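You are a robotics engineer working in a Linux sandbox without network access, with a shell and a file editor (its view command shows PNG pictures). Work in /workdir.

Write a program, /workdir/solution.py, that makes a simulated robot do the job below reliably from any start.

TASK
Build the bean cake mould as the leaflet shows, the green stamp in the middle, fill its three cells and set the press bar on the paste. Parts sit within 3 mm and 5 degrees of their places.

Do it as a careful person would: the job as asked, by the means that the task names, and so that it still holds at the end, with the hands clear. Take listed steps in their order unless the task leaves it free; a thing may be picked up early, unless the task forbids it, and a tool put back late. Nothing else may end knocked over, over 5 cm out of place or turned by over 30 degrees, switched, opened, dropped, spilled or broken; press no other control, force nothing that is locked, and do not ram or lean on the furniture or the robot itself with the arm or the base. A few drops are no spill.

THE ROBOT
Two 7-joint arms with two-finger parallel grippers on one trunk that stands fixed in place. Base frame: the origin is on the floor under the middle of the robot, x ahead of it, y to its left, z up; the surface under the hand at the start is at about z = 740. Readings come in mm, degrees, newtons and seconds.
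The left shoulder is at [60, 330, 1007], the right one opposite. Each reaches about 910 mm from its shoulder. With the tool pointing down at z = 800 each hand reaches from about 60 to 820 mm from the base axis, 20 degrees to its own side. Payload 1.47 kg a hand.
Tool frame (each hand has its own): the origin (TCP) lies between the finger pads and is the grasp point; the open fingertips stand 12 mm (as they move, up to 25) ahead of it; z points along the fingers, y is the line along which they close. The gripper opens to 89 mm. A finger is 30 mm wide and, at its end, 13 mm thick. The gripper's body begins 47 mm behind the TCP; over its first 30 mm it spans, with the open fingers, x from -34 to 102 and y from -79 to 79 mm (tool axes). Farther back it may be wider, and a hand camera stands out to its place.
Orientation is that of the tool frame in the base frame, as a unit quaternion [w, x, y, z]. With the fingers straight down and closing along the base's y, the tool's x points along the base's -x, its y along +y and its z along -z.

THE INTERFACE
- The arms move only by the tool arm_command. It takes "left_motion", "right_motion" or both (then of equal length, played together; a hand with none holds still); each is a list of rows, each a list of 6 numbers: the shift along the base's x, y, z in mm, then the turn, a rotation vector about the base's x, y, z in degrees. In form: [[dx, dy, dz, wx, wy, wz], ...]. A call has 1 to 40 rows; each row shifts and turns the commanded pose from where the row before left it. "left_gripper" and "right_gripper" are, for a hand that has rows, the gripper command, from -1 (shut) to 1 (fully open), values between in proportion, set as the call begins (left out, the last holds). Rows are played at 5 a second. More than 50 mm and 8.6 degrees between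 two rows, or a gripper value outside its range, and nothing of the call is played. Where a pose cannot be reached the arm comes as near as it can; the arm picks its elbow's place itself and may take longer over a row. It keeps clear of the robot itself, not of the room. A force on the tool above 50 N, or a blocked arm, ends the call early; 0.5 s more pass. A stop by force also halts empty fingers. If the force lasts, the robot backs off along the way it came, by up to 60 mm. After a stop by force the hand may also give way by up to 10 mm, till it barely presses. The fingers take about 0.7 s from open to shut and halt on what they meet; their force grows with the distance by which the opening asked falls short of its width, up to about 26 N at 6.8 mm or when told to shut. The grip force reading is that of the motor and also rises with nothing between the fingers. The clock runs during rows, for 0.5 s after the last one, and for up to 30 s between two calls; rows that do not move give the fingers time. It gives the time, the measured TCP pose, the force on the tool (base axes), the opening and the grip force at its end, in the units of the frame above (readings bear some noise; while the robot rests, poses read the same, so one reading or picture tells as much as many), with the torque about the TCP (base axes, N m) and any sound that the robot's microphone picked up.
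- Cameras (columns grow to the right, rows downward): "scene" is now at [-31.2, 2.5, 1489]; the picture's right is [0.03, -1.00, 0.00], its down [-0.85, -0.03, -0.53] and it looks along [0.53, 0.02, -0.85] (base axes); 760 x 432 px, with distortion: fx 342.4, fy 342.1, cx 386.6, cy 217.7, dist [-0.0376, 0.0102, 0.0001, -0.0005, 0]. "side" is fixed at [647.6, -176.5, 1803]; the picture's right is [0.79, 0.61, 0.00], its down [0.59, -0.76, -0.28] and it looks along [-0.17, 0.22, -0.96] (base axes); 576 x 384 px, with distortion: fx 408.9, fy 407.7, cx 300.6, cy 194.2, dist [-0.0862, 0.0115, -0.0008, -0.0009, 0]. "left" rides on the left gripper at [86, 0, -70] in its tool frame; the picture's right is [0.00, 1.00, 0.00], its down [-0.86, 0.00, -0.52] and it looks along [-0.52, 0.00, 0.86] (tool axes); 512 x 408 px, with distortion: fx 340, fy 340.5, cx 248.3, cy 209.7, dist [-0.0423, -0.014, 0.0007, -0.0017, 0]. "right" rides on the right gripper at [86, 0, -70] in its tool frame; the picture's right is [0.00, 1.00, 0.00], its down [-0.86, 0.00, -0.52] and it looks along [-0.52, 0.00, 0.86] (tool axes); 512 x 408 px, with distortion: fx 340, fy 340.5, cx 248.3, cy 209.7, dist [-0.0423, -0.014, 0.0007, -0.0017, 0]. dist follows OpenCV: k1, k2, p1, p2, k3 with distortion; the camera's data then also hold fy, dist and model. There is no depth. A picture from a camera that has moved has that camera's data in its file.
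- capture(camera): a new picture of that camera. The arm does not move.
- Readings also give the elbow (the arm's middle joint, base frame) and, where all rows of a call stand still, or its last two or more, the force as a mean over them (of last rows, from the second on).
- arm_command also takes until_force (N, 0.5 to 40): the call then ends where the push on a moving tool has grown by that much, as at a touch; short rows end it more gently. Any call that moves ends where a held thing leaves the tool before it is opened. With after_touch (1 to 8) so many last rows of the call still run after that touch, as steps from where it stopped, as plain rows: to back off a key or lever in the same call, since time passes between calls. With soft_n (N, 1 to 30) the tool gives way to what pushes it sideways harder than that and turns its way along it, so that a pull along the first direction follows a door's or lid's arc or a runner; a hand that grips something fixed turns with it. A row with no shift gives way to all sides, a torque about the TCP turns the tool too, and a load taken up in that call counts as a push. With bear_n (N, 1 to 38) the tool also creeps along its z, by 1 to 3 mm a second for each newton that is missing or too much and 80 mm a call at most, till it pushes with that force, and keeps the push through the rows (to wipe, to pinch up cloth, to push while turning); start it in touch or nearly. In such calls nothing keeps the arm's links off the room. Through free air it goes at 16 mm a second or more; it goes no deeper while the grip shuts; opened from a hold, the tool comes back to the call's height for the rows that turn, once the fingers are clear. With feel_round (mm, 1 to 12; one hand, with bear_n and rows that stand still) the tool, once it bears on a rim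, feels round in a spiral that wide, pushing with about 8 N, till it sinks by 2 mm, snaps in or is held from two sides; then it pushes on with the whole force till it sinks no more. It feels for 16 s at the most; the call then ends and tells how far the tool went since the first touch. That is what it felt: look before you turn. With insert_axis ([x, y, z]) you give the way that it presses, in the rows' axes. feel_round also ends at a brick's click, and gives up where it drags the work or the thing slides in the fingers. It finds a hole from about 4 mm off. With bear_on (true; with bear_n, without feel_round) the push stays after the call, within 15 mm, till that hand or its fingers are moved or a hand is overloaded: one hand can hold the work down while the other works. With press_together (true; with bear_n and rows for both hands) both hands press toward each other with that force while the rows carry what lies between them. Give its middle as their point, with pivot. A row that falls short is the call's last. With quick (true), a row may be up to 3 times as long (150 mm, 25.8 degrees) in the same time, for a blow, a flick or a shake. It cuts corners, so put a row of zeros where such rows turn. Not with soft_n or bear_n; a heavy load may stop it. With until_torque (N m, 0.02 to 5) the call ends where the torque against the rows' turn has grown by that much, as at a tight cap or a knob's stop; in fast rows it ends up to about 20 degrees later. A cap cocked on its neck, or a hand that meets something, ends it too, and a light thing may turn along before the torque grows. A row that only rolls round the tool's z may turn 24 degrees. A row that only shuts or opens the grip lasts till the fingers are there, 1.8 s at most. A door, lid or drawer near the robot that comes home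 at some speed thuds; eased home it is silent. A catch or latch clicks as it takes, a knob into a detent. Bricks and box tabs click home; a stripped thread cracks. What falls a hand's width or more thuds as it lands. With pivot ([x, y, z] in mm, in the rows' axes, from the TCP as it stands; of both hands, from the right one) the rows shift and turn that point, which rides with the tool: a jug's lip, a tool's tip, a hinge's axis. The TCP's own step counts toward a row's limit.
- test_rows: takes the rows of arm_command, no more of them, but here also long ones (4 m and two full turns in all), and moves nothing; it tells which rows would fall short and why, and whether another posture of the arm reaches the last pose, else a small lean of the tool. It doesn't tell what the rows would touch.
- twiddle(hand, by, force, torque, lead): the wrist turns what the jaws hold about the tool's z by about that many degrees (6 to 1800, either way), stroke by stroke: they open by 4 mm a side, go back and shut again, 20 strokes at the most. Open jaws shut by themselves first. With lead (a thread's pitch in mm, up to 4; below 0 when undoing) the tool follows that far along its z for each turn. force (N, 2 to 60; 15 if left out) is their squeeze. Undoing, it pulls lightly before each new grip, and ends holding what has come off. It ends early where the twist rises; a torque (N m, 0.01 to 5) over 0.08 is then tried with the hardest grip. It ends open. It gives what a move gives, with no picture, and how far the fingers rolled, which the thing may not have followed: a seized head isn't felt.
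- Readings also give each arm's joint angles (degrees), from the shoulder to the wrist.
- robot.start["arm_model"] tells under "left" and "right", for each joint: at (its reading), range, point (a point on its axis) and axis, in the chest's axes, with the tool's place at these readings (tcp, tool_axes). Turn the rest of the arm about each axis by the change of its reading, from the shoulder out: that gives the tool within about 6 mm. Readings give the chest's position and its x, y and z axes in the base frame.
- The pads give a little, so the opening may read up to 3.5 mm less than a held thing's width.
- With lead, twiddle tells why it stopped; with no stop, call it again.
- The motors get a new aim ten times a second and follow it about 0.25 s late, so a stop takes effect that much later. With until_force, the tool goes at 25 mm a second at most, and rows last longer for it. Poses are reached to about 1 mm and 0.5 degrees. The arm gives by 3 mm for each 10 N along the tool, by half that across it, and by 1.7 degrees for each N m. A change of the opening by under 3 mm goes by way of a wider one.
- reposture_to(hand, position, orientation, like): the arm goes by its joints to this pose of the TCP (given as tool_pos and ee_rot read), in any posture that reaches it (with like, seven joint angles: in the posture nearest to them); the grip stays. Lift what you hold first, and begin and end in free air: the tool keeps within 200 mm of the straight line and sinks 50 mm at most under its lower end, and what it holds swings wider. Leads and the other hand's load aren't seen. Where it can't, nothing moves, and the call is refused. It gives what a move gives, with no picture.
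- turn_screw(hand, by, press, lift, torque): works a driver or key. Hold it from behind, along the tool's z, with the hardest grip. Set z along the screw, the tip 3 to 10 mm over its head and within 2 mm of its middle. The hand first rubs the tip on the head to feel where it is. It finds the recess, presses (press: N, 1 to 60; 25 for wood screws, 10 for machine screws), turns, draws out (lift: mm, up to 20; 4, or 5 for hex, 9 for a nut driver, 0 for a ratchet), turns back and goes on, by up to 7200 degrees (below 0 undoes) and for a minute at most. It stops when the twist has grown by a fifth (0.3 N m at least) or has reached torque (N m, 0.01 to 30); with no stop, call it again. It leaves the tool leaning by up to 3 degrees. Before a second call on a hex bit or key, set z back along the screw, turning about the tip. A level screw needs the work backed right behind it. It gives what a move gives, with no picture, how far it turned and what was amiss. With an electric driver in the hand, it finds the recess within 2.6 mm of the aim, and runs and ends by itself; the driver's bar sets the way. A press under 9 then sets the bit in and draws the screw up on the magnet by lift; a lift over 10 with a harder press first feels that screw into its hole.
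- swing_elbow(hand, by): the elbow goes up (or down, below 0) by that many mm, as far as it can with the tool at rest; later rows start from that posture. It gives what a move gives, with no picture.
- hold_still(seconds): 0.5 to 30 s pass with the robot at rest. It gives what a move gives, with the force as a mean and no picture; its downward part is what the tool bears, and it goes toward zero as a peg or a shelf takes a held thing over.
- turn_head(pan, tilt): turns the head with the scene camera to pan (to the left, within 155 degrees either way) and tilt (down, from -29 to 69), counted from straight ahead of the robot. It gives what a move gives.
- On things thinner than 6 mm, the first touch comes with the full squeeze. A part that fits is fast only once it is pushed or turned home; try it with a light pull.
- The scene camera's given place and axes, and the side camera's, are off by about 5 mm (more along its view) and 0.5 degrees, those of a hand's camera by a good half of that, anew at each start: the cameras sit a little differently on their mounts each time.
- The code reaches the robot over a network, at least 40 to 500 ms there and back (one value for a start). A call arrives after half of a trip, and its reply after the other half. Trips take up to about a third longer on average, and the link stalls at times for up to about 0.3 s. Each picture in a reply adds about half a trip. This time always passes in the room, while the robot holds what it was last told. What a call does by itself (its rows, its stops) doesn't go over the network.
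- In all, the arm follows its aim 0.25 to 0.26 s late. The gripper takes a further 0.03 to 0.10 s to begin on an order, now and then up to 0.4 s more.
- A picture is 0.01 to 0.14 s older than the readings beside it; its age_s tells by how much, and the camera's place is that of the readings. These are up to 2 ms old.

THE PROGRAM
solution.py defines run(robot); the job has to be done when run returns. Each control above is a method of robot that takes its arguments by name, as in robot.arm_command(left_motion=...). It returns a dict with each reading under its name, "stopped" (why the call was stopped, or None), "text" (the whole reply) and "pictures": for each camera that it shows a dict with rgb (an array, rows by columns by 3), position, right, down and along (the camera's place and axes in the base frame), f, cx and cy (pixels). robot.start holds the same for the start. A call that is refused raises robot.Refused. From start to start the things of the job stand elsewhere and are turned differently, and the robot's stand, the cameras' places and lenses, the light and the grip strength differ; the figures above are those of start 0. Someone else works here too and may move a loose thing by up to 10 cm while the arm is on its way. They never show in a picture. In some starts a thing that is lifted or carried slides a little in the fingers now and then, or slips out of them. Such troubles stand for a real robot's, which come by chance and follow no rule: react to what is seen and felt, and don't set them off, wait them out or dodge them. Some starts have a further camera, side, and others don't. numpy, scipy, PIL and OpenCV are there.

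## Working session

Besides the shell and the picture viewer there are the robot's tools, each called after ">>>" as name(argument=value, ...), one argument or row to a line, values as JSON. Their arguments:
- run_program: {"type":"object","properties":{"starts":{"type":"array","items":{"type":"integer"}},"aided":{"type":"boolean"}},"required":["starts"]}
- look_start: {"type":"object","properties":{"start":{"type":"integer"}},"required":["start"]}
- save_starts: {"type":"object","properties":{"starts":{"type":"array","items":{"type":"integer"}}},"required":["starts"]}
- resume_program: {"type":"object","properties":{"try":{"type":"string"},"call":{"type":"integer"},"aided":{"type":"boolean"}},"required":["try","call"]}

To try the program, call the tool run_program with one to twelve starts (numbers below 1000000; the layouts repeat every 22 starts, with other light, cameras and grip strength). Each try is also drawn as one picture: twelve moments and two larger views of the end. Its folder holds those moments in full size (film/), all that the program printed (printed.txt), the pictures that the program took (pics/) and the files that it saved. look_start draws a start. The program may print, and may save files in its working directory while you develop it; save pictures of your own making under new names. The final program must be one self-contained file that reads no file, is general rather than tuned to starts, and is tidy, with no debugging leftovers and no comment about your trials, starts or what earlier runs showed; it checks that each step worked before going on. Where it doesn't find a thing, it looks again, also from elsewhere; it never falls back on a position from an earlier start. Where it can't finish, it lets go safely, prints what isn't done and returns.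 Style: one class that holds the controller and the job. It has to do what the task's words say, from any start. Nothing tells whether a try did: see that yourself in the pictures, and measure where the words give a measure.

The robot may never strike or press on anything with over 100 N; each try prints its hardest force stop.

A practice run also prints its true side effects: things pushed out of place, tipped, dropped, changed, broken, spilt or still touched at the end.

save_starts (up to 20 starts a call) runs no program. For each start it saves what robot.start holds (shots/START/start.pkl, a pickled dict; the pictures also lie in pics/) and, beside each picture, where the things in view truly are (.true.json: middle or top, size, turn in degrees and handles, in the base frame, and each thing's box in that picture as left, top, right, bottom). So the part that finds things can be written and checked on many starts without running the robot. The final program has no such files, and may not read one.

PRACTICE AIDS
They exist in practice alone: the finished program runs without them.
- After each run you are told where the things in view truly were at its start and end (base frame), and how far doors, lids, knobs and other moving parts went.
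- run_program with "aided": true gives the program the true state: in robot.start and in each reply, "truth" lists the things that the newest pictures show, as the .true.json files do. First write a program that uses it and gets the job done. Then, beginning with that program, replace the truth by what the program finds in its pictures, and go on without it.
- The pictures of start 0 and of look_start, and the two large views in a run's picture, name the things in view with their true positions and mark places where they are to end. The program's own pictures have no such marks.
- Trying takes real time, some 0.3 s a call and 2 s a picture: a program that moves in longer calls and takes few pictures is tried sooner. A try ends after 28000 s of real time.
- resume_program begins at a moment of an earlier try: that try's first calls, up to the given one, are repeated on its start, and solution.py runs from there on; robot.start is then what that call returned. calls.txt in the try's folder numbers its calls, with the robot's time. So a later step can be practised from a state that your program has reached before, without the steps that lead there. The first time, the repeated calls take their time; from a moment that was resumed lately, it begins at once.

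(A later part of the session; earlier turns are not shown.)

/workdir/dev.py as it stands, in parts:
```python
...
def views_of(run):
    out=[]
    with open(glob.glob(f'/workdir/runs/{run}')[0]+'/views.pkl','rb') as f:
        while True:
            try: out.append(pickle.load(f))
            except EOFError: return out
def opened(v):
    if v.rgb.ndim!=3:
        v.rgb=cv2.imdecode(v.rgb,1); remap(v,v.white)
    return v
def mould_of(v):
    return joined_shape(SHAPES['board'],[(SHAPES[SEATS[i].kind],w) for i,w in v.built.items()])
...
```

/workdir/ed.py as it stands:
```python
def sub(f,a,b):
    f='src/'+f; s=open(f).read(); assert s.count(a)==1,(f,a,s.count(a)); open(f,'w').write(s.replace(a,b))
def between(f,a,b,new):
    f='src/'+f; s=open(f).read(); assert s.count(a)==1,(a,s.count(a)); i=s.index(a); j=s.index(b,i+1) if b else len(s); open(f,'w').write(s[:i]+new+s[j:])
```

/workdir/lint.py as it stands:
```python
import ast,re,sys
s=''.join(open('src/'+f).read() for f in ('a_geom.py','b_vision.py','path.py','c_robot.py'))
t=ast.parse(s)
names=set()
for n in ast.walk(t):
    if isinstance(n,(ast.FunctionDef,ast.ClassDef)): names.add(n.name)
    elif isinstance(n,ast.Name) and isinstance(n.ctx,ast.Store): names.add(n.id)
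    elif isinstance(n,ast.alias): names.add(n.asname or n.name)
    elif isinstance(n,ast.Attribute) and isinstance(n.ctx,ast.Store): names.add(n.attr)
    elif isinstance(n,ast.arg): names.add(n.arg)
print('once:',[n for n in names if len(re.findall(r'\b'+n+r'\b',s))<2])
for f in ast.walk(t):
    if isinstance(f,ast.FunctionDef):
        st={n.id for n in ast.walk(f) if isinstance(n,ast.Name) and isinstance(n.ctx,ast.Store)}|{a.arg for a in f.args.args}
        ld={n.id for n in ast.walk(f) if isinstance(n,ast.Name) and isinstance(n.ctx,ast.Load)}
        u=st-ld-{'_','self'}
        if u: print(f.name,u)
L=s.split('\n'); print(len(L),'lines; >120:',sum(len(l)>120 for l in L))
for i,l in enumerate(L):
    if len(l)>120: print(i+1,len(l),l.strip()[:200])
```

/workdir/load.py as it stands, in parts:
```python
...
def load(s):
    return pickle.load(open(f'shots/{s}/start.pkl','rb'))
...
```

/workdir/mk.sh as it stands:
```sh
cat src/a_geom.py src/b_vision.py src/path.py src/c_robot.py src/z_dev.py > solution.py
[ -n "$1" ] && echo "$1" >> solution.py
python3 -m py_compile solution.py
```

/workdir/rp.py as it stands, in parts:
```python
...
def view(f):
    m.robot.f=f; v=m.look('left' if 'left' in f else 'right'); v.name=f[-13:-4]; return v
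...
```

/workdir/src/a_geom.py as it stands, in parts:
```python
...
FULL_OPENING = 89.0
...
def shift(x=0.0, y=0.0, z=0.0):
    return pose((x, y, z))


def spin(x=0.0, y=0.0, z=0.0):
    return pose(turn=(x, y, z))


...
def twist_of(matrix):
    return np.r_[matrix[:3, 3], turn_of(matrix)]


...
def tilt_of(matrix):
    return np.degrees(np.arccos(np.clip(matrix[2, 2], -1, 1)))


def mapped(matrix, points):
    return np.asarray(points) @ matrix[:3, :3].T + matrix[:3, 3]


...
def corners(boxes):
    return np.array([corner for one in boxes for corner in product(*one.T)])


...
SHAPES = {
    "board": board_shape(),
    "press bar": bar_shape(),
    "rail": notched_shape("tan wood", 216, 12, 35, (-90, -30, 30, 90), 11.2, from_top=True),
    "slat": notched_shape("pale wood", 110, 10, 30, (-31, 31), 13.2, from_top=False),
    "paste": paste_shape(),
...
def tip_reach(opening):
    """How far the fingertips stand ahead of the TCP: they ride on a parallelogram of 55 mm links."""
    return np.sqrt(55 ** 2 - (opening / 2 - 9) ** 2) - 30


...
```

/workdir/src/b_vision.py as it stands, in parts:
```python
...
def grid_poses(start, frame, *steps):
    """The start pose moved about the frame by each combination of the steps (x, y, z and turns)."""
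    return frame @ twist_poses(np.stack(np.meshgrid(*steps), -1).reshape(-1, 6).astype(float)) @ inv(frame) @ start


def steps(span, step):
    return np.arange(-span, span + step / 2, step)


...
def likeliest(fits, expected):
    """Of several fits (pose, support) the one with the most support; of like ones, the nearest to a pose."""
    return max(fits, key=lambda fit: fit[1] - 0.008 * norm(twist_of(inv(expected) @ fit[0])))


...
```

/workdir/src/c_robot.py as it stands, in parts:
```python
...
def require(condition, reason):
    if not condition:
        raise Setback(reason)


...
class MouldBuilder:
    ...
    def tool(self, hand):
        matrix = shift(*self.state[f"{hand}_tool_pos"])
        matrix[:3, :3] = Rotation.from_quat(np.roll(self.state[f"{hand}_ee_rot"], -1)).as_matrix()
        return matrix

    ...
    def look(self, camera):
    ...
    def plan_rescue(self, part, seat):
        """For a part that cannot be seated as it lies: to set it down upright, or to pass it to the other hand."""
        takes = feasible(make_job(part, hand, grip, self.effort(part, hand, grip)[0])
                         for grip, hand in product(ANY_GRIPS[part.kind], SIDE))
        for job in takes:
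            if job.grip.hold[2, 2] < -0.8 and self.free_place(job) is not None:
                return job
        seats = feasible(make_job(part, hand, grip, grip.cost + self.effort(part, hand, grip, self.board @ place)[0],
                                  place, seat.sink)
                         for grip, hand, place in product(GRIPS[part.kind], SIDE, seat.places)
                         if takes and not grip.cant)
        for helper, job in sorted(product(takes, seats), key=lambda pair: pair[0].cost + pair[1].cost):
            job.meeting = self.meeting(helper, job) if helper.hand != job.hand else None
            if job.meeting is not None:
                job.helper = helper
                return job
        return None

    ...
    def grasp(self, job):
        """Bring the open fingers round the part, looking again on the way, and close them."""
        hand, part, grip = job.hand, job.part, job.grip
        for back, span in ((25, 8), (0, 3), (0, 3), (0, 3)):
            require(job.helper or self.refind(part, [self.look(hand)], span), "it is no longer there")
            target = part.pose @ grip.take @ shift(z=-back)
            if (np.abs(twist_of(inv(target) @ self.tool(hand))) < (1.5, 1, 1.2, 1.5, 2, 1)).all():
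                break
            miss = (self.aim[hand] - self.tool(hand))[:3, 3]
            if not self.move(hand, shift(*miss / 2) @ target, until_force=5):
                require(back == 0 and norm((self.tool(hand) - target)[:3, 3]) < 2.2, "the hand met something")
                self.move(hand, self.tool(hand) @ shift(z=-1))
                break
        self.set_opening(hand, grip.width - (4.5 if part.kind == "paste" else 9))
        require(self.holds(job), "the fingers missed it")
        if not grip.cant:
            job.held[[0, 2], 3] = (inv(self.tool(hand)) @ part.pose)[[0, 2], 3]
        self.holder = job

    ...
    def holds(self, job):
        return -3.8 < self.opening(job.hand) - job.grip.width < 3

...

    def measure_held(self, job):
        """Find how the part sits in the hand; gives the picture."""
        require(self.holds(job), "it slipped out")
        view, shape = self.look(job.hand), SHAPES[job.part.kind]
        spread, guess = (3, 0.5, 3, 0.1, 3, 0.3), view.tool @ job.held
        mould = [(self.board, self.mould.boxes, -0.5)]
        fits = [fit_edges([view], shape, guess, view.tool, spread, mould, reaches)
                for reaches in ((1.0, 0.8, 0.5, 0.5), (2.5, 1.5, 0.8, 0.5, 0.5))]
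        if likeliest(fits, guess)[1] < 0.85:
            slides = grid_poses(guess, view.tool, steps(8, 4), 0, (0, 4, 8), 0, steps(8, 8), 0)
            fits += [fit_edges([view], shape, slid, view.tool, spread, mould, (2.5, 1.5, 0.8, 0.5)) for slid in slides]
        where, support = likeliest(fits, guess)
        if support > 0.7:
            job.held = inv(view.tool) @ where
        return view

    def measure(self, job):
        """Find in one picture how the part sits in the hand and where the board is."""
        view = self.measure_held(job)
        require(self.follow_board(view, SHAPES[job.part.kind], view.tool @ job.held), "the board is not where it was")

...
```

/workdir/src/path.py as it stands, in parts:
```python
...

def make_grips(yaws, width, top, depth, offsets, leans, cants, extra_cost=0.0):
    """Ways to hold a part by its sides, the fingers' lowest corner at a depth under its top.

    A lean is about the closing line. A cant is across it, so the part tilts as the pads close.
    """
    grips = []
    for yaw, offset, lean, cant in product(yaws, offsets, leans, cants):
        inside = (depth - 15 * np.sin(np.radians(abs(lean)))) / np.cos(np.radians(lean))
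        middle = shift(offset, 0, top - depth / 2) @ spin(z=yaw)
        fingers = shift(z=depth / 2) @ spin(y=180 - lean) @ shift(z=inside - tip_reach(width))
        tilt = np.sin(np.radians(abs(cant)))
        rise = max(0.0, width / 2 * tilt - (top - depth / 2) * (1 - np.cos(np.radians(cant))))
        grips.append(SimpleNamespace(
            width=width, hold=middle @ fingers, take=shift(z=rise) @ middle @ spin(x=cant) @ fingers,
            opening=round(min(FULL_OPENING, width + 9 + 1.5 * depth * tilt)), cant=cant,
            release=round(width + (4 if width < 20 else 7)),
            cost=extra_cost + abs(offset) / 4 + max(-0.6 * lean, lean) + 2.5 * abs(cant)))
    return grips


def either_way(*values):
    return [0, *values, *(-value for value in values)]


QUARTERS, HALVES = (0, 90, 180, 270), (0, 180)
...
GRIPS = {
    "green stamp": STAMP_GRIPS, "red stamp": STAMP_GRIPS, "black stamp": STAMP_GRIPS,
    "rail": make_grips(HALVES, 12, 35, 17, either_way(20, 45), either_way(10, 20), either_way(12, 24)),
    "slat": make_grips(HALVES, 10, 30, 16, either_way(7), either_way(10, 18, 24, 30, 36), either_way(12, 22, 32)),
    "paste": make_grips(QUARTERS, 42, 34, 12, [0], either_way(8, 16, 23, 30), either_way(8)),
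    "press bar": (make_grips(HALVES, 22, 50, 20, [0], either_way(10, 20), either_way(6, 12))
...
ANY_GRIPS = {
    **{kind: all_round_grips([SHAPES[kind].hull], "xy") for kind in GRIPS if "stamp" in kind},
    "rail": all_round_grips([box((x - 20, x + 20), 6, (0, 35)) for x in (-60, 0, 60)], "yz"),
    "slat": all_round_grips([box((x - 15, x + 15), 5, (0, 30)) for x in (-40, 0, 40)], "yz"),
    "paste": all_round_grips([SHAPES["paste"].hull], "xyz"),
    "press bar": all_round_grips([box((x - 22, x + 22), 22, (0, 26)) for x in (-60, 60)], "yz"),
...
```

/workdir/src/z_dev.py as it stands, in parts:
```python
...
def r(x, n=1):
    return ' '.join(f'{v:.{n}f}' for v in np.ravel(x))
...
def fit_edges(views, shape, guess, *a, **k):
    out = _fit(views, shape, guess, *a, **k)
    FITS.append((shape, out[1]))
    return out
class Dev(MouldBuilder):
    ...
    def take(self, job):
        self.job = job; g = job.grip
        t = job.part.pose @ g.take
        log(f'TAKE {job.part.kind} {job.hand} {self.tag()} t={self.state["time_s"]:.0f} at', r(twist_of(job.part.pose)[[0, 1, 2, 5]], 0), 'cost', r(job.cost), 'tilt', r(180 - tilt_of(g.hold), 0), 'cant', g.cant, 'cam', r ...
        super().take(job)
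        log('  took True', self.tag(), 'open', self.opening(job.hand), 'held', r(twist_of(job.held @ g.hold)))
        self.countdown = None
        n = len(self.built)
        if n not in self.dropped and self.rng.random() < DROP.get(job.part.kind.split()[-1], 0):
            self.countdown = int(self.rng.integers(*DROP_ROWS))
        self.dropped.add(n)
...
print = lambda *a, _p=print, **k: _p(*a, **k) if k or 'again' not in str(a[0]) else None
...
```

```bash
cd /workdir; cat > t48.py <<'E'
from dev import *
from multiprocessing import Pool
from t44 import fit as fit_old
G=[g for g in pickle.load(open('t47.pkl','rb')) if g['idx'] and '1022' not in g['run'] and g['run'][:3] in ('036','037','030')]
def fit_new(view,shape,gripped,held,mould,spread):
    guess=view.tool@gripped; exp=view.tool@held
    frame=view.tool@spin(y=np.degrees(np.arctan2(-gripped[0,2],-gripped[2,2])))
    fits=[fit_edges([view],shape,g,frame,spread,mould,(2.5,1.5,0.8,0.5,0.5)) for g in grid_poses(guess,frame,0,0,(0,4),0,0,0)]
    fits+=[fit_edges([view],shape,guess,frame,spread,mould,(1.0,0.8,0.5,0.5))]
    if likeliest(fits,exp)[1]<0.8:
        fits+=[fit_edges([view],shape,g,frame,(3,0.5,3,0.1,3,0.3),mould,(2.5,1.5,0.8,0.5)) for g in grid_poses(guess,frame,steps(8,8),0,(0,4,8),0,steps(8,8),0)]
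    where,s=likeliest(fits,exp)
    return (inv(view.tool)@where if s>0.7 else held),s
VAR=[(1.0,None),(1.0,(1,.5,3,.1,1,.3)),(-1.0,(1,.5,3,.1,1,.3)),(1.0,(.3,.5,3,.1,.3,.3)),(-1.0,(.3,.5,3,.1,.3,.3))]
def one(run):
    V=views_of(run); out=[]
    for g in G:
        if g['run']!=run: continue
        sh=SHAPES[g['kind']]; last=[g['held']]*len(VAR); mid=corners(sh.boxes).min(0)/2+corners(sh.boxes).max(0)/2
        for i,true,tilt in zip(g['idx'],g['true'],g['tilt']):
            v=opened(V[i]); row=[]; mould=[(v.board,mould_of(v).boxes,-0.5)]
            for k,(m,sp) in enumerate(VAR):
                v.hand=[(v.hand[0][0],v.hand[0][1],m)]
                last[k],s=fit_old(v,sh,last[k],mould) if sp is None else fit_new(v,sh,g['held'],last[k],mould,sp)
                w=v.tool@last[k]; e=mapped(w,mid)-true
                fr=v.tool@spin(y=np.degrees(np.arctan2(-g['held'][0,2],-g['held'][2,2])))
                row.append(np.r_[fr[:3,:3].T@e,s,tilt_of(w)-tilt[0],twist_of(last[k]@inv(g['held']))])
            out.append((run,i,g['kind'],np.array(row),g['cant'],v.camera)); V[i]=None
    return out
if __name__=='__main__':
    cv2.setNumThreads(1)
    with Pool(2) as p: R=sum(p.map(one,sorted({g['run'] for g in G}),1),[])
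    pickle.dump(R,open('t48.pkl','wb'))
E
cat > t49.py <<'E'
import pickle,numpy as np,collections,sys
np.set_printoptions(precision=2,suppress=True,linewidth=200)
R=[r for r in pickle.load(open(sys.argv[1],'rb')) if not (r[4] and r[2]=='paste')]
for kind in sorted({r[2] for r in R}):
    A=np.array([r[3] for r in R if r[2]==kind])
    for m in range(A.shape[1]):
        e=A[:,m,:3]; d=np.abs(e-np.median(e,0))
        print(f'{kind:12}',m,len(A),'med',np.median(e,0),'x',np.percentile(d[:,0],[90,99,100]),'z',np.percentile(d[:,2],[90,99,100]),'tilt',np.percentile(np.abs(A[:,m,4]),[90,99,100]),'sup',np.percentile(A[:,m,3],[0,1,10]))
E
time OMP_NUM_THREADS=1 OPENBLAS_NUM_THREADS=1 python3 t48.py; python3 t49.py t48.pkl
```

```text
black stamp  0 151 med [-0.58  0.08  1.44] x [0.79 1.01 1.21] z [0.62 0.97 1.18] tilt [0.7  0.94 0.95] sup [0.85 0.89 0.97]
black stamp  1 151 med [-0.55  0.08  1.4 ] x [0.77 0.99 1.07] z [0.59 0.91 1.49] tilt [0.67 0.95 1.27] sup [0.8  0.88 0.96]
black stamp  2 151 med [-0.86  0.04  1.78] x [1.13 1.88 2.03] z [0.9  1.66 1.75] tilt [0.71 1.26 1.35] sup [0.81 0.85 0.89]
black stamp  3 151 med [-0.3   0.08  1.23] x [0.79 1.1  1.16] z [0.55 0.89 0.94] tilt [0.66 1.1  1.44] sup [0.84 0.86 0.95]
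black stamp  4 151 med [-0.5   0.04  1.43] x [0.82 1.45 2.38] z [0.63 1.3  2.  ] tilt [0.72 1.34 1.49] sup [0.81 0.82 0.88]
green stamp  0 156 med [-0.05  0.22  1.01] x [0.89 1.69 2.65] z [0.84 2.03 3.51] tilt [0.81 1.47 2.41] sup [0.86 0.89 0.96]
green stamp  1 156 med [-0.05  0.21  1.02] x [0.9  1.34 1.59] z [0.87 1.31 1.75] tilt [0.79 1.35 1.54] sup [0.85 0.9  0.96]
green stamp  2 156 med [-0.34  0.17  1.27] x [1.57 2.7  3.43] z [1.08 1.8  2.02] tilt [0.86 8.36 8.75] sup [0.78 0.79 0.82]
green stamp  3 156 med [0.05 0.21 0.96] x [0.84 1.12 1.25] z [0.67 0.97 1.08] tilt [0.76 2.4  3.15] sup [0.85 0.87 0.94]
green stamp  4 156 med [-0.25  0.15  1.2 ] x [0.94 3.31 3.52] z [0.74 1.69 2.08] tilt [1.15 8.37 8.75] sup [0.78 0.79 0.82]
paste        0 408 med [0.24 0.13 0.36] x [0.73 0.99 1.16] z [0.74 1.   1.22] tilt [0.77 2.37 3.45] sup [0.84 0.88 0.96]
paste        1 408 med [0.23 0.12 0.37] x [0.73 0.97 1.07] z [0.72 1.04 1.44] tilt [0.61 1.02 1.99] sup [0.81 0.84 0.96]
paste        2 408 med [0.18 0.13 0.45] x [0.72 1.05 3.38] z [0.72 1.1  2.93] tilt [0.66 1.08 1.92] sup [0.8  0.82 0.87]
paste        3 408 med [0.21 0.12 0.38] x [0.72 0.96 1.11] z [0.71 0.99 1.23] tilt [0.57 0.85 1.44] sup [0.81 0.84 0.96]
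paste        4 408 med [0.15 0.14 0.46] x [0.75 1.04 3.35] z [0.72 1.12 2.92] tilt [0.6  1.43 1.92] sup [0.8  0.82 0.87]
press bar    0 139 med [-0.21  0.13  0.97] x [0.89 1.27 1.56] z [0.76 2.65 3.54] tilt [0.65 1.54 2.31] sup [0.65 0.72 0.86]
press bar    1 139 med [-0.15  0.1   1.01] x [0.89 1.22 1.39] z [0.8  1.56 2.17] tilt [0.66 0.83 1.29] sup [0.6  0.72 0.85]
press bar    2 139 med [-0.17  0.11  0.99] x [0.92 1.28 1.93] z [0.83 1.69 2.29] tilt [0.67 0.92 1.3 ] sup [0.62 0.72 0.83]
press bar    3 139 med [-0.08  0.1   1.01] x [0.98 1.17 1.2 ] z [0.69 0.99 1.16] tilt [0.63 0.73 0.77] sup [0.6  0.73 0.85]
press bar    4 139 med [-0.09  0.11  1.  ] x [0.97 1.18 1.4 ] z [0.72 1.2  1.31] tilt [0.62 0.72 0.79] sup [0.62 0.72 0.85]
rail         0 277 med [0.18 0.1  0.34] x [0.84 1.25 1.34] z [0.65 0.94 1.19] tilt [0.63 0.78 0.89] sup [0.86 0.87 0.93]
rail         1 277 med [0.18 0.11 0.34] x [0.84 1.25 1.35] z [0.66 0.94 1.19] tilt [0.63 0.8  0.9 ] sup [0.85 0.87 0.93]
rail         2 277 med [0.18 0.11 0.38] x [0.88 1.3  1.43] z [0.65 0.95 1.21] tilt [0.61 0.83 0.9 ] sup [0.86 0.89 0.94]
rail         3 277 med [0.19 0.11 0.35] x [0.84 1.29 1.43] z [0.65 0.96 1.19] tilt [0.59 0.79 0.92] sup [0.86 0.87 0.93]
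rail         4 277 med [0.18 0.11 0.38] x [0.88 1.28 1.44] z [0.66 0.96 1.21] tilt [0.58 0.79 0.9 ] sup [0.85 0.9  0.94]
red stamp    0 151 med [0.11 0.16 0.8 ] x [0.63 1.2  3.07] z [0.62 0.93 4.4 ] tilt [0.72 1.22 2.87] sup [0.   0.87 0.98]
red stamp    1 151 med [0.13 0.14 0.82] x [0.63 1.2  1.51] z [0.66 0.97 2.28] tilt [0.72 0.9  0.95] sup [0.   0.88 0.99]
red stamp    2 151 med [-0.18  0.15  1.16] x [0.85 2.34 3.32] z [0.96 2.41 2.51] tilt [0.92 4.28 6.26] sup [0.   0.81 0.84]
red stamp    3 151 med [0.09 0.14 0.84] x [0.68 1.01 1.01] z [0.66 0.91 0.99] tilt [0.72 1.05 1.15] sup [0.   0.88 0.99]
red stamp    4 151 med [-0.05  0.1   0.97] x [0.76 2.18 3.44] z [0.78 2.63 2.83] tilt [0.8  4.1  6.35] sup [0.   0.8  0.82]
slat         0 636 med [-0.03  0.21  0.47] x [0.84 1.34 1.78] z [2.08 4.69 6.26] tilt [1.1  3.39 4.97] sup [0.84 0.9  0.97]
slat         1 636 med [0.07 0.19 0.6 ] x [0.75 1.15 1.36] z [1.51 2.44 3.65] tilt [0.97 3.96 8.08] sup [0.84 0.9  0.97]
slat         2 636 med [0.1  0.2  0.78] x [0.77 1.13 1.34] z [1.65 2.49 3.32] tilt [1.14 4.77 9.67] sup [0.8  0.9  0.95]
slat         3 636 med [0.03 0.19 0.54] x [0.79 1.28 1.71] z [1.44 2.6  4.56] tilt [1.22 3.79 8.12] sup [0.84 0.9  0.96]
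slat         4 636 med [0.04 0.2  0.67] x [0.79 1.21 1.66] z [1.48 2.43 3.26] tilt [1.22 4.36 9.58] sup [0.84 0.9  0.95]
real	7m37.454s
user	14m25.326s
sys	0m5.565s
```

```bash
cd /workdir; cat > t50.py <<'E'
import pickle,numpy as np,collections,sys
np.set_printoptions(precision=1,suppress=True,linewidth=220)
R=pickle.load(open(sys.argv[1],'rb'))
for r in R:
    if r[2]=='slat' and (np.abs(r[3][1:,4]).max()>3 or np.abs(r[3][1:,2]-0.6).max()>2.9): print(r[0][-4:],r[1],'zerr',r[3][:,2],'tilterr',r[3][:,4],'pitch',r[3][:,9],'sup',(100*r[3][:,3]).astype(int))
E
python3 t50.py t48.pkl
```

```text
1013 103 zerr [-0.1  1.6  1.3  0.8  1. ] tilterr [0.1 2.9 2.5 3.1 3.1] pitch [-2.9  0.  -0.4  0.2  0.2] sup [98 98 98 98 98]
1017 69 zerr [-0.3  1.5  1.2  1.5  1.5] tilterr [0.4 3.1 2.8 3.7 3.7] pitch [-3.9 -0.5 -0.8  0.1  0. ] sup [98 98 98 98 96]
1018 115 zerr [-3.8  0.2 -0.6  0.3  0.3] tilterr [-0.6  3.1  2.6  3.5  3.4] pitch [-6.8 -0.4 -0.9 -0.  -0.1] sup [98 98 98 98 97]
1018 116 zerr [-1.6  3.   2.6  2.8  2.6] tilterr [2.2 5.1 4.9 5.6 5.5] pitch [-7.8 -0.4 -0.7  0.   0. ] sup [97 98 97 98 97]
1018 117 zerr [-1.4  3.   3.1  2.8  2.6] tilterr [-1.1  4.9  4.8  5.3  5.3] pitch [-7.8 -0.4 -0.5  0.  -0. ] sup [97 98 91 98 90]
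1018 118 zerr [-3.4  2.3  0.2  2.1  0.6] tilterr [-0.9  5.6  4.7  5.8  5.7] pitch [-8.7 -0.2 -1.1  0.  -0.1] sup [97 98 97 97 97]
1018 119 zerr [-1.5  4.2  4.   3.8  3.7] tilterr [2.2 7.5 7.3 8.1 8.1] pitch [-10.3  -0.6  -0.7   0.    0. ] sup [97 98 95 98 95]
1025 72 zerr [-2.  -0.8 -0.2 -0.8  0.1] tilterr [-0.9 -2.4 -7.8 -2.4 -9.6] pitch [-9.  -7.6 -2.1 -7.6 -0.4] sup [98 98 98 98 84]
1025 73 zerr [-1.6 -0.7  0.1 -0.7 -1.4] tilterr [-0.2 -1.   5.3 -1.  -1.6] pitch [-11.   -8.2  -2.   -8.2  -9.5] sup [98 98 98 98 98]
1025 74 zerr [-2.5  0.3  0.3 -1.   0.4] tilterr [0.3 8.1 8.  1.6 9.4] pitch [-12.1  -1.7  -1.8  -8.1  -0.4] sup [98 98 97 98 91]
1025 75 zerr [-0.5  2.3  1.7  0.4  0.2] tilterr [0.5 6.2 9.7 3.8 3.1] pitch [-11.9  -6.2  -2.7  -8.5  -9.3] sup [98 98 98 98 98]
1030 77 zerr [0.5 1.5 1.4 1.2 1.1] tilterr [-0.6 -2.9 -2.6 -3.6 -3.5] pitch [-2.9 -0.5 -0.8  0.1  0.1] sup [98 97 96 98 96]
1031 77 zerr [-3.2 -1.7 -2.  -2.2 -2.5] tilterr [-0.6  1.7  1.3  1.9  1.8] pitch [-2.5  0.1 -0.4  0.2  0.2] sup [98 98 94 98 94]
1031 79 zerr [-2.4 -0.8 -1.1 -1.2 -1.5] tilterr [0.3 2.9 2.5 3.3 3.3] pitch [-3.5 -0.2 -0.7  0.2  0.1] sup [98 98 96 98 95]
1031 80 zerr [-1.4  1.1  0.6  0.1  0.4] tilterr [1.5 3.6 3.2 4.1 4.1] pitch [-4.8 -0.4 -0.8  0.2  0.2] sup [98 98 97 98 96]
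1031 88 zerr [-2.3 -1.6 -2.5 -2.1 -2.6] tilterr [0.2 1.1 0.2 0.9 0.8] pitch [-0.6  0.4 -0.6  0.2  0.1] sup [98 98 97 98 98]
1038 128 zerr [-1.9  0.5 -0.2  0.4  0.3] tilterr [0.5 4.2 3.5 4.5 4.5] pitch [-4.5 -0.3 -1.   0.1  0. ] sup [98 98 96 98 95]
1038 134 zerr [-2.8  0.  -0.  -2.6 -2.4] tilterr [3.7 0.  0.  1.2 1.3] pitch [-3.1  0.6  0.7 -0.6 -0.6] sup [91 99 98 91 94]
1038 135 zerr [-2.3 -0.1 -0.1 -4.  -1.5] tilterr [-2.5 -0.3 -0.3 -1.4 -1.1] pitch [-2.7  0.6  0.5 -0.6 -0.3] sup [91 99 98 91 89]
1044 100 zerr [3.2 3.6 3.4 3.3 3.3] tilterr [-0.8 -0.2 -0.4  0.  -0. ] pitch [-1.  -0.1 -0.3  0.1  0.1] sup [98 98 98 98 98]
1044 101 zerr [2.9 3.6 3.4 3.2 3.1] tilterr [-0.9  0.1 -0.2  0.   0. ] pitch [-0.9  0.2 -0.1  0.1  0.1] sup [94 98 97 97 97]
```

```bash
cd /workdir; python3 - <<'E'
import pickle,numpy as np,collections
np.set_printoptions(precision=1,suppress=True)
G=pickle.load(open('t47.pkl','rb'))
c=collections.defaultdict(list)
for g in G:
    if g['cant'] and g['err']: c[g['kind']].append((g['run'][-4:],g['tilt'][0][0]))
print(dict(c))
E
grep -h "TAKE paste" runs/0[123]*/log.txt | grep -v "cant 0" | wc -l;  grep -h "TAKE paste" runs/0[123]*/log.txt | wc -l; grep -A9 "TAKE paste.*cant -\?8" runs/0[123]*/log.txt | grep "TAKE\|took\|meas" | cut -c1-190 | awk '/TAKE/{n=0} n++<3' | head -40
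```

```text
{'slat': [('rt69', 1), ('rt70', 1), ('rt72', 0), ('rt76', 0), ('rt79', 1), ('1003', 1), ('1015', 0), ('1016', 0), ('1018', 1), ('1023', 1), ('1025', 0), ('1027', 1), ('1028', 0), ('1037', 1), ('1038', 1), ('1040', 1), ('1047', 1)], 'press bar': [('rt69', 0), ('rt72', 0), ('rt76', 0), ('rt77', 1), ('rt79', 0), ('1003', 1), ('1015', 1), ('1018', 1), ('1025', 1), ('1029', 1), ('1031', 1), ('1037', 1), ('1047', 1)], 'paste': [('rt78', 8), ('1024', 8), ('1046', 8)]}
5
331
runs/017_start34/log.txt:TAKE paste right #855 v269 t=1807 at 815 -411 740 64 cost 37.7 tilt 8 cant -8 cam -115 tool tilt 11
runs/017_start34/log.txt-  took True #866 v273 open 42.8 held 0.0 0.0 0.0 0.0 0.0 0.0
runs/021_start56/log.txt:TAKE paste right #357 v116 t=738 at 815 -411 740 64 cost 44.3 tilt 16 cant -8 cam -113 tool tilt 18
runs/021_start56/log.txt-  took True #366 v119 open 43.2 held -0.0 0.0 0.0 0.0 0.0 0.0
runs/021_start56/log.txt-  meas #370 v120 off -2.6 -0.0 70.1 0.0 -0.2 -0.0 | held -0.0 0.0 0.0 0.0 0.0 0.0 sup 0.53x47 | board 0.0 0.5 -0.2 0.1 0.90 | land 2.4 -0.1 -2.2 -0.1 F 0 1 0
runs/027_start78/log.txt:TAKE paste right #356 v116 t=554 at 814 -411 740 63 cost 37.5 tilt 8 cant -8 cam -115 tool tilt 11
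runs/027_start78/log.txt-  took True #365 v119 open 42.8 held 0.0 0.0 0.0 0.0 0.0 0.0
runs/027_start78/log.txt-  meas #369 v120 off -1.0 -0.4 67.2 0.1 -0.1 -0.0 | held 0.3 0.5 2.1 -0.0 -0.3 0.1 sup 0.74x47 | board 0.2 0.0 -0.3 -0.2 0.79 | land 1.1 -0.3 -0.6 0.1 F 1 0 -1
runs/036_start1024/log.txt:TAKE paste right #355 v115 t=620 at 816 -414 738 63 cost 38.1 tilt 8 cant -8 cam -116 tool tilt 11
runs/036_start1024/log.txt-  took True #364 v118 open 42.9 held 0.0 0.0 0.0 0.0 0.0 0.0
runs/036_start1024/log.txt-  meas #368 v119 off -1.6 -2.0 54.9 -0.2 0.1 -0.0 | held 0.0 0.0 0.0 0.0 0.0 0.0 sup 0.61x47 | board 0.2 0.4 -0.4 -0.1 0.91 | land 1.3 -0.9 0.0 0.1 F -1 0 -1
runs/037_start1046/log.txt:TAKE paste right #411 v129 t=747 at 814 -411 739 64 cost 37.6 tilt 8 cant -8 cam -115 tool tilt 11
runs/037_start1046/log.txt-  took True #420 v132 open 42.8 held 0.0 0.0 0.0 0.0 0.0 0.0
runs/037_start1046/log.txt-  meas #424 v133 off 1.6 -1.3 54.6 0.0 -0.0 0.2 | held 0.0 0.0 0.0 0.0 0.0 0.0 sup 0.59x47 | board -0.3 0.2 -0.3 -0.2 0.90 | land -1.1 -0.7 0.5 -0.0 F -1 -0 -0
```

```bash
cd /workdir; cat > t51.py <<'E'
from dev import *
from multiprocessing import Pool
G=[g for g in pickle.load(open('t47.pkl','rb')) if g['idx'] and '1022' not in g['run'] and g['run'][:3] in ('036','037','030') and g['kind'] in ('slat','green stamp','press bar')]
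def fit_new(view,shape,held,mould,spread,least):
    guess=view.tool@held
    frame=view.tool@spin(y=np.degrees(np.arctan2(-held[0,2],-held[2,2])))
    fits=[fit_edges([view],shape,guess,frame,spread,mould,r) for r in ((1.0, 0.8, 0.5, 0.5), (2.5, 1.5, 0.8, 0.5, 0.5))]
    n=0
    if likeliest(fits,guess)[1]<least:
        n=1
        fits+=[fit_edges([view],shape,g,frame,(3,0.5,3,0.1,3,0.3),mould,(2.5,1.5,0.8,0.5)) for g in grid_poses(guess,frame,steps(8,8),0,(0,4,8),0,steps(8,8),0)]
    where,s=likeliest(fits,guess)
    return (inv(view.tool)@where if s>0.7 else held),s+10*n
VAR=[((.1,.5,3,.1,.2,.3),.85),((.2,.5,3,.1,.3,.3),.85),((.4,.5,3,.1,.5,.3),.85),((.2,.5,1,.1,.3,.3),.85)]
def one(run):
    V=views_of(run); out=[]
    for g in G:
        if g['run']!=run: continue
        sh=SHAPES[g['kind']]; last=[g['held']]*len(VAR); mid=corners(sh.boxes).min(0)/2+corners(sh.boxes).max(0)/2
        for i,true,tilt in list(zip(g['idx'],g['true'],g['tilt']))[:5]:
            v=opened(V[i]); row=[]; mould=[(v.board,mould_of(v).boxes,-0.5)]
            for k,(sp,least) in enumerate(VAR):
                last[k],s=fit_new(v,sh,last[k],mould,sp,least)
                w=v.tool@last[k]; e=mapped(w,mid)-true
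                fr=v.tool@spin(y=np.degrees(np.arctan2(-g['held'][0,2],-g['held'][2,2])))
                row.append(np.r_[fr[:3,:3].T@e,s%10,tilt_of(w)-tilt[0],twist_of(last[k]@inv(g['held'])),s//10])
            out.append((run,i,g['kind'],np.array(row),g['cant'],v.camera)); V[i]=None
    return out
if __name__=='__main__':
    cv2.setNumThreads(1)
    with Pool(2) as p: R=sum(p.map(one,sorted({g['run'] for g in G}),1),[])
    pickle.dump(R,open('t51.pkl','wb'))
E
time OMP_NUM_THREADS=1 OPENBLAS_NUM_THREADS=1 python3 t51.py; python3 t49.py t51.pkl; python3 t50.py t51.pkl
```

```text
green stamp  0 147 med [0.02 0.22 0.99] x [0.9  1.3  1.34] z [0.73 0.99 1.12] tilt [0.61 1.15 1.22] sup [0.86 0.87 0.96]
green stamp  1 147 med [-0.05  0.21  1.03] x [0.83 1.13 1.17] z [0.73 0.95 0.99] tilt [0.71 1.19 1.32] sup [0.86 0.88 0.96]
green stamp  2 147 med [-0.14  0.21  1.05] x [0.85 1.17 1.2 ] z [0.75 0.98 1.27] tilt [0.68 1.09 1.27] sup [0.89 0.9  0.97]
green stamp  3 147 med [-0.04  0.22  0.99] x [0.81 1.05 1.14] z [0.73 0.93 0.95] tilt [0.66 1.11 1.32] sup [0.87 0.88 0.96]
press bar    0 139 med [-0.08  0.12  0.96] x [1.05 1.31 1.63] z [0.73 1.11 1.21] tilt [0.61 0.78 0.95] sup [0.65 0.73 0.87]
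press bar    1 139 med [-0.11  0.14  1.01] x [0.92 1.17 1.22] z [0.67 1.05 1.14] tilt [0.6  0.75 0.78] sup [0.7  0.73 0.86]
press bar    2 139 med [-0.15  0.14  0.97] x [0.93 1.14 1.27] z [0.74 1.22 1.25] tilt [0.63 0.93 1.06] sup [0.65 0.72 0.86]
press bar    3 139 med [-0.1   0.12  0.96] x [0.91 1.14 1.23] z [0.73 1.12 1.21] tilt [0.59 0.73 0.78] sup [0.65 0.73 0.86]
slat         0 602 med [-0.04  0.21  0.54] x [0.86 1.47 2.28] z [1.43 2.45 4.57] tilt [0.91 2.2  4.74] sup [0.87 0.89 0.96]
slat         1 602 med [0.02 0.21 0.56] x [0.79 1.25 1.88] z [1.52 2.47 3.57] tilt [0.91 2.31 4.68] sup [0.87 0.89 0.96]
slat         2 602 med [0.07 0.21 0.64] x [0.75 1.15 1.44] z [1.65 2.45 4.29] tilt [0.86 2.57 4.47] sup [0.84 0.9  0.96]
slat         3 602 med [0.01 0.21 0.53] x [0.79 1.26 2.09] z [1.36 2.22 5.02] tilt [0.91 2.55 4.47] sup [0.85 0.89 0.96]
1013 103 zerr [0.5 0.5 1.5 1.3] tilterr [0.9 0.9 2.9 3.1] pitch [-2.  -2.  -0.   0.2] sup [98 98 98 98]
1017 69 zerr [1.6 2.2 1.9 1.7] tilterr [3.9 3.8 3.4 3.6] pitch [ 0.2  0.1 -0.3 -0.1] sup [98 98 98 98]
1025 75 zerr [2.1 2.1 1.8 1.2] tilterr [4.7 4.7 4.5 4.5] pitch [-7.6 -7.7 -7.9 -7.9] sup [98 98 98 98]
1030 77 zerr [ 0.5  1.   1.5 -1.7] tilterr [-0.5 -3.7 -3.6 -3.4] pitch [-2.9  0.3  0.2 -0. ] sup [98 98 97 98]
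1031 77 zerr [-1.9 -2.3 -1.8 -2. ] tilterr [0.4 0.4 1.7 0.5] pitch [-1.2 -1.3  0.  -1.2] sup [98 98 98 98]
1038 134 zerr [-3.5 -3.  -3.7 -4.5] tilterr [1.1 1.4 2.1 1.4] pitch [-0.4 -0.7 -1.4 -0.7] sup [91 93 92 93]
1038 135 zerr [-4.  -1.6 -2.7 -3.6] tilterr [-1.4 -1.7 -2.8 -1.9] pitch [-0.6 -0.9 -2.1 -1.1] sup [91 88 90 91]
1038 137 zerr [-1.9 -1.2 -1.7 -1.7] tilterr [2.2 2.  3.1 2.5] pitch [-1.1 -0.9 -1.9 -1.4] sup [93 93 94 93]
1044 100 zerr [3.4 3.7 3.9 2.9] tilterr [ 0.   0.2  0.1 -0. ] pitch [0.1 0.3 0.2 0.1] sup [98 98 98 98]
1044 101 zerr [2.7 3.6 3.6 3.2] tilterr [ 0.1  0.2  0.  -0. ] pitch [0.2 0.3 0.1 0.1] sup [94 98 98 97]
real	2m7.379s
user	4m0.176s
sys	0m5.520s
```

```bash
cd /workdir; python3 - <<'E'
from ed import *
between('c_robot.py','    def measure_held(self, job):','    def measure(self, job):','''    def measure_held(self, job):
        """Find how the part sits in the hand: as before, or slid downward, or else in any way. Gives the picture."""
        require(self.holds(job), "it slipped out")
        view, shape = self.look(job.hand), SHAPES[job.part.kind]
        guess, mould = view.tool @ job.held, [(self.board, self.mould.boxes, -0.5)]
        plumb = view.tool @ spin(y=np.degrees(np.arctan2(-view.tool[2, 0], -view.tool[2, 2])))
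        fits = [fit_edges([view], shape, guess, plumb, (0.2, 0.5, 3, 0.1, 0.3, 0.3), mould, reaches)
                for reaches in ((1.0, 0.8, 0.5, 0.5), (2.5, 1.5, 0.8, 0.5, 0.5))]
        if likeliest(fits, guess)[1] < 0.85:
            fits += [fit_edges([view], shape, slid, plumb, (3, 0.5, 3, 0.1, 3, 0.3), mould, (2.5, 1.5, 0.8, 0.5))
                     for slid in grid_poses(guess, plumb, steps(8, 4), 0, (0, 4, 8), 0, steps(8, 8), 0)]
        where, support = likeliest(fits, guess)
        if support > 0.7:
            job.held = inv(view.tool) @ where
        return view

''')
between('path.py','def make_grips(','def either_way','''def make_grips(yaws, width, top, depth, offsets, leans, cants, extra_cost=0.0):
    """Ways to hold a part by its sides, the fingers' lowest corner at a depth under its top.

    A lean is about the closing line, a cant across it. As canted pads close, a thin part tilts
    with them; a wide one stays askew between them.
    """
    grips = []
    for yaw, offset, lean, cant in product(yaws, offsets, leans, cants):
        inside = (depth - 15 * np.sin(np.radians(abs(lean)))) / np.cos(np.radians(lean))
        middle = shift(offset, 0, top - depth / 2) @ spin(z=yaw)
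        fingers = shift(z=depth / 2) @ spin(y=180 - lean) @ shift(z=inside - tip_reach(width))
        slope, tilts = np.sin(np.radians(abs(cant))), cant != 0 and width < 2 * depth
        rise = max(0.0, width / 2 * slope - (top - depth / 2) * (1 - np.cos(np.radians(cant))))
        take = shift(z=rise) @ middle @ spin(x=cant) @ fingers
        if width * slope < depth:
            grips.append(SimpleNamespace(
                width=width, take=take, hold=middle @ fingers if tilts else take, tilts=tilts,
                opening=round(min(FULL_OPENING, width + 9 + 1.5 * depth * slope)),
                release=round(width + (4 if width < 20 else 7)),
                cost=extra_cost + abs(offset) / 4 + max(-0.6 * lean, lean) + 2.5 * abs(cant)))
    return grips


''')
sub('c_robot.py','if takes and not grip.cant)','if takes and not grip.tilts)')
sub('c_robot.py','        if not grip.cant:\n','        if not grip.tilts:\n')
sub('z_dev.py',"'cant', g.cant,","'tilts', g.tilts,")
E
grep -n "cant" src/*.py | grep -v "^src/path"; sh mk.sh; python3 lint.py; python3 - <<'E'
from dev import *
for k in GRIPS: print(k,len(GRIPS[k]),sum(g.tilts for g in GRIPS[k]),len(ANY_GRIPS[k]),sum(g.tilts for g in ANY_GRIPS[k]))
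E
```

```text
once: ['__init__']
1702 lines; >120: 0
green stamp 20 0 224 0
red stamp 20 0 224 0
black stamp 20 0 224 0
rail 250 200 1008 336
slat 462 396 1008 504
paste 108 0 504 0
press bar 60 40 672 224
```

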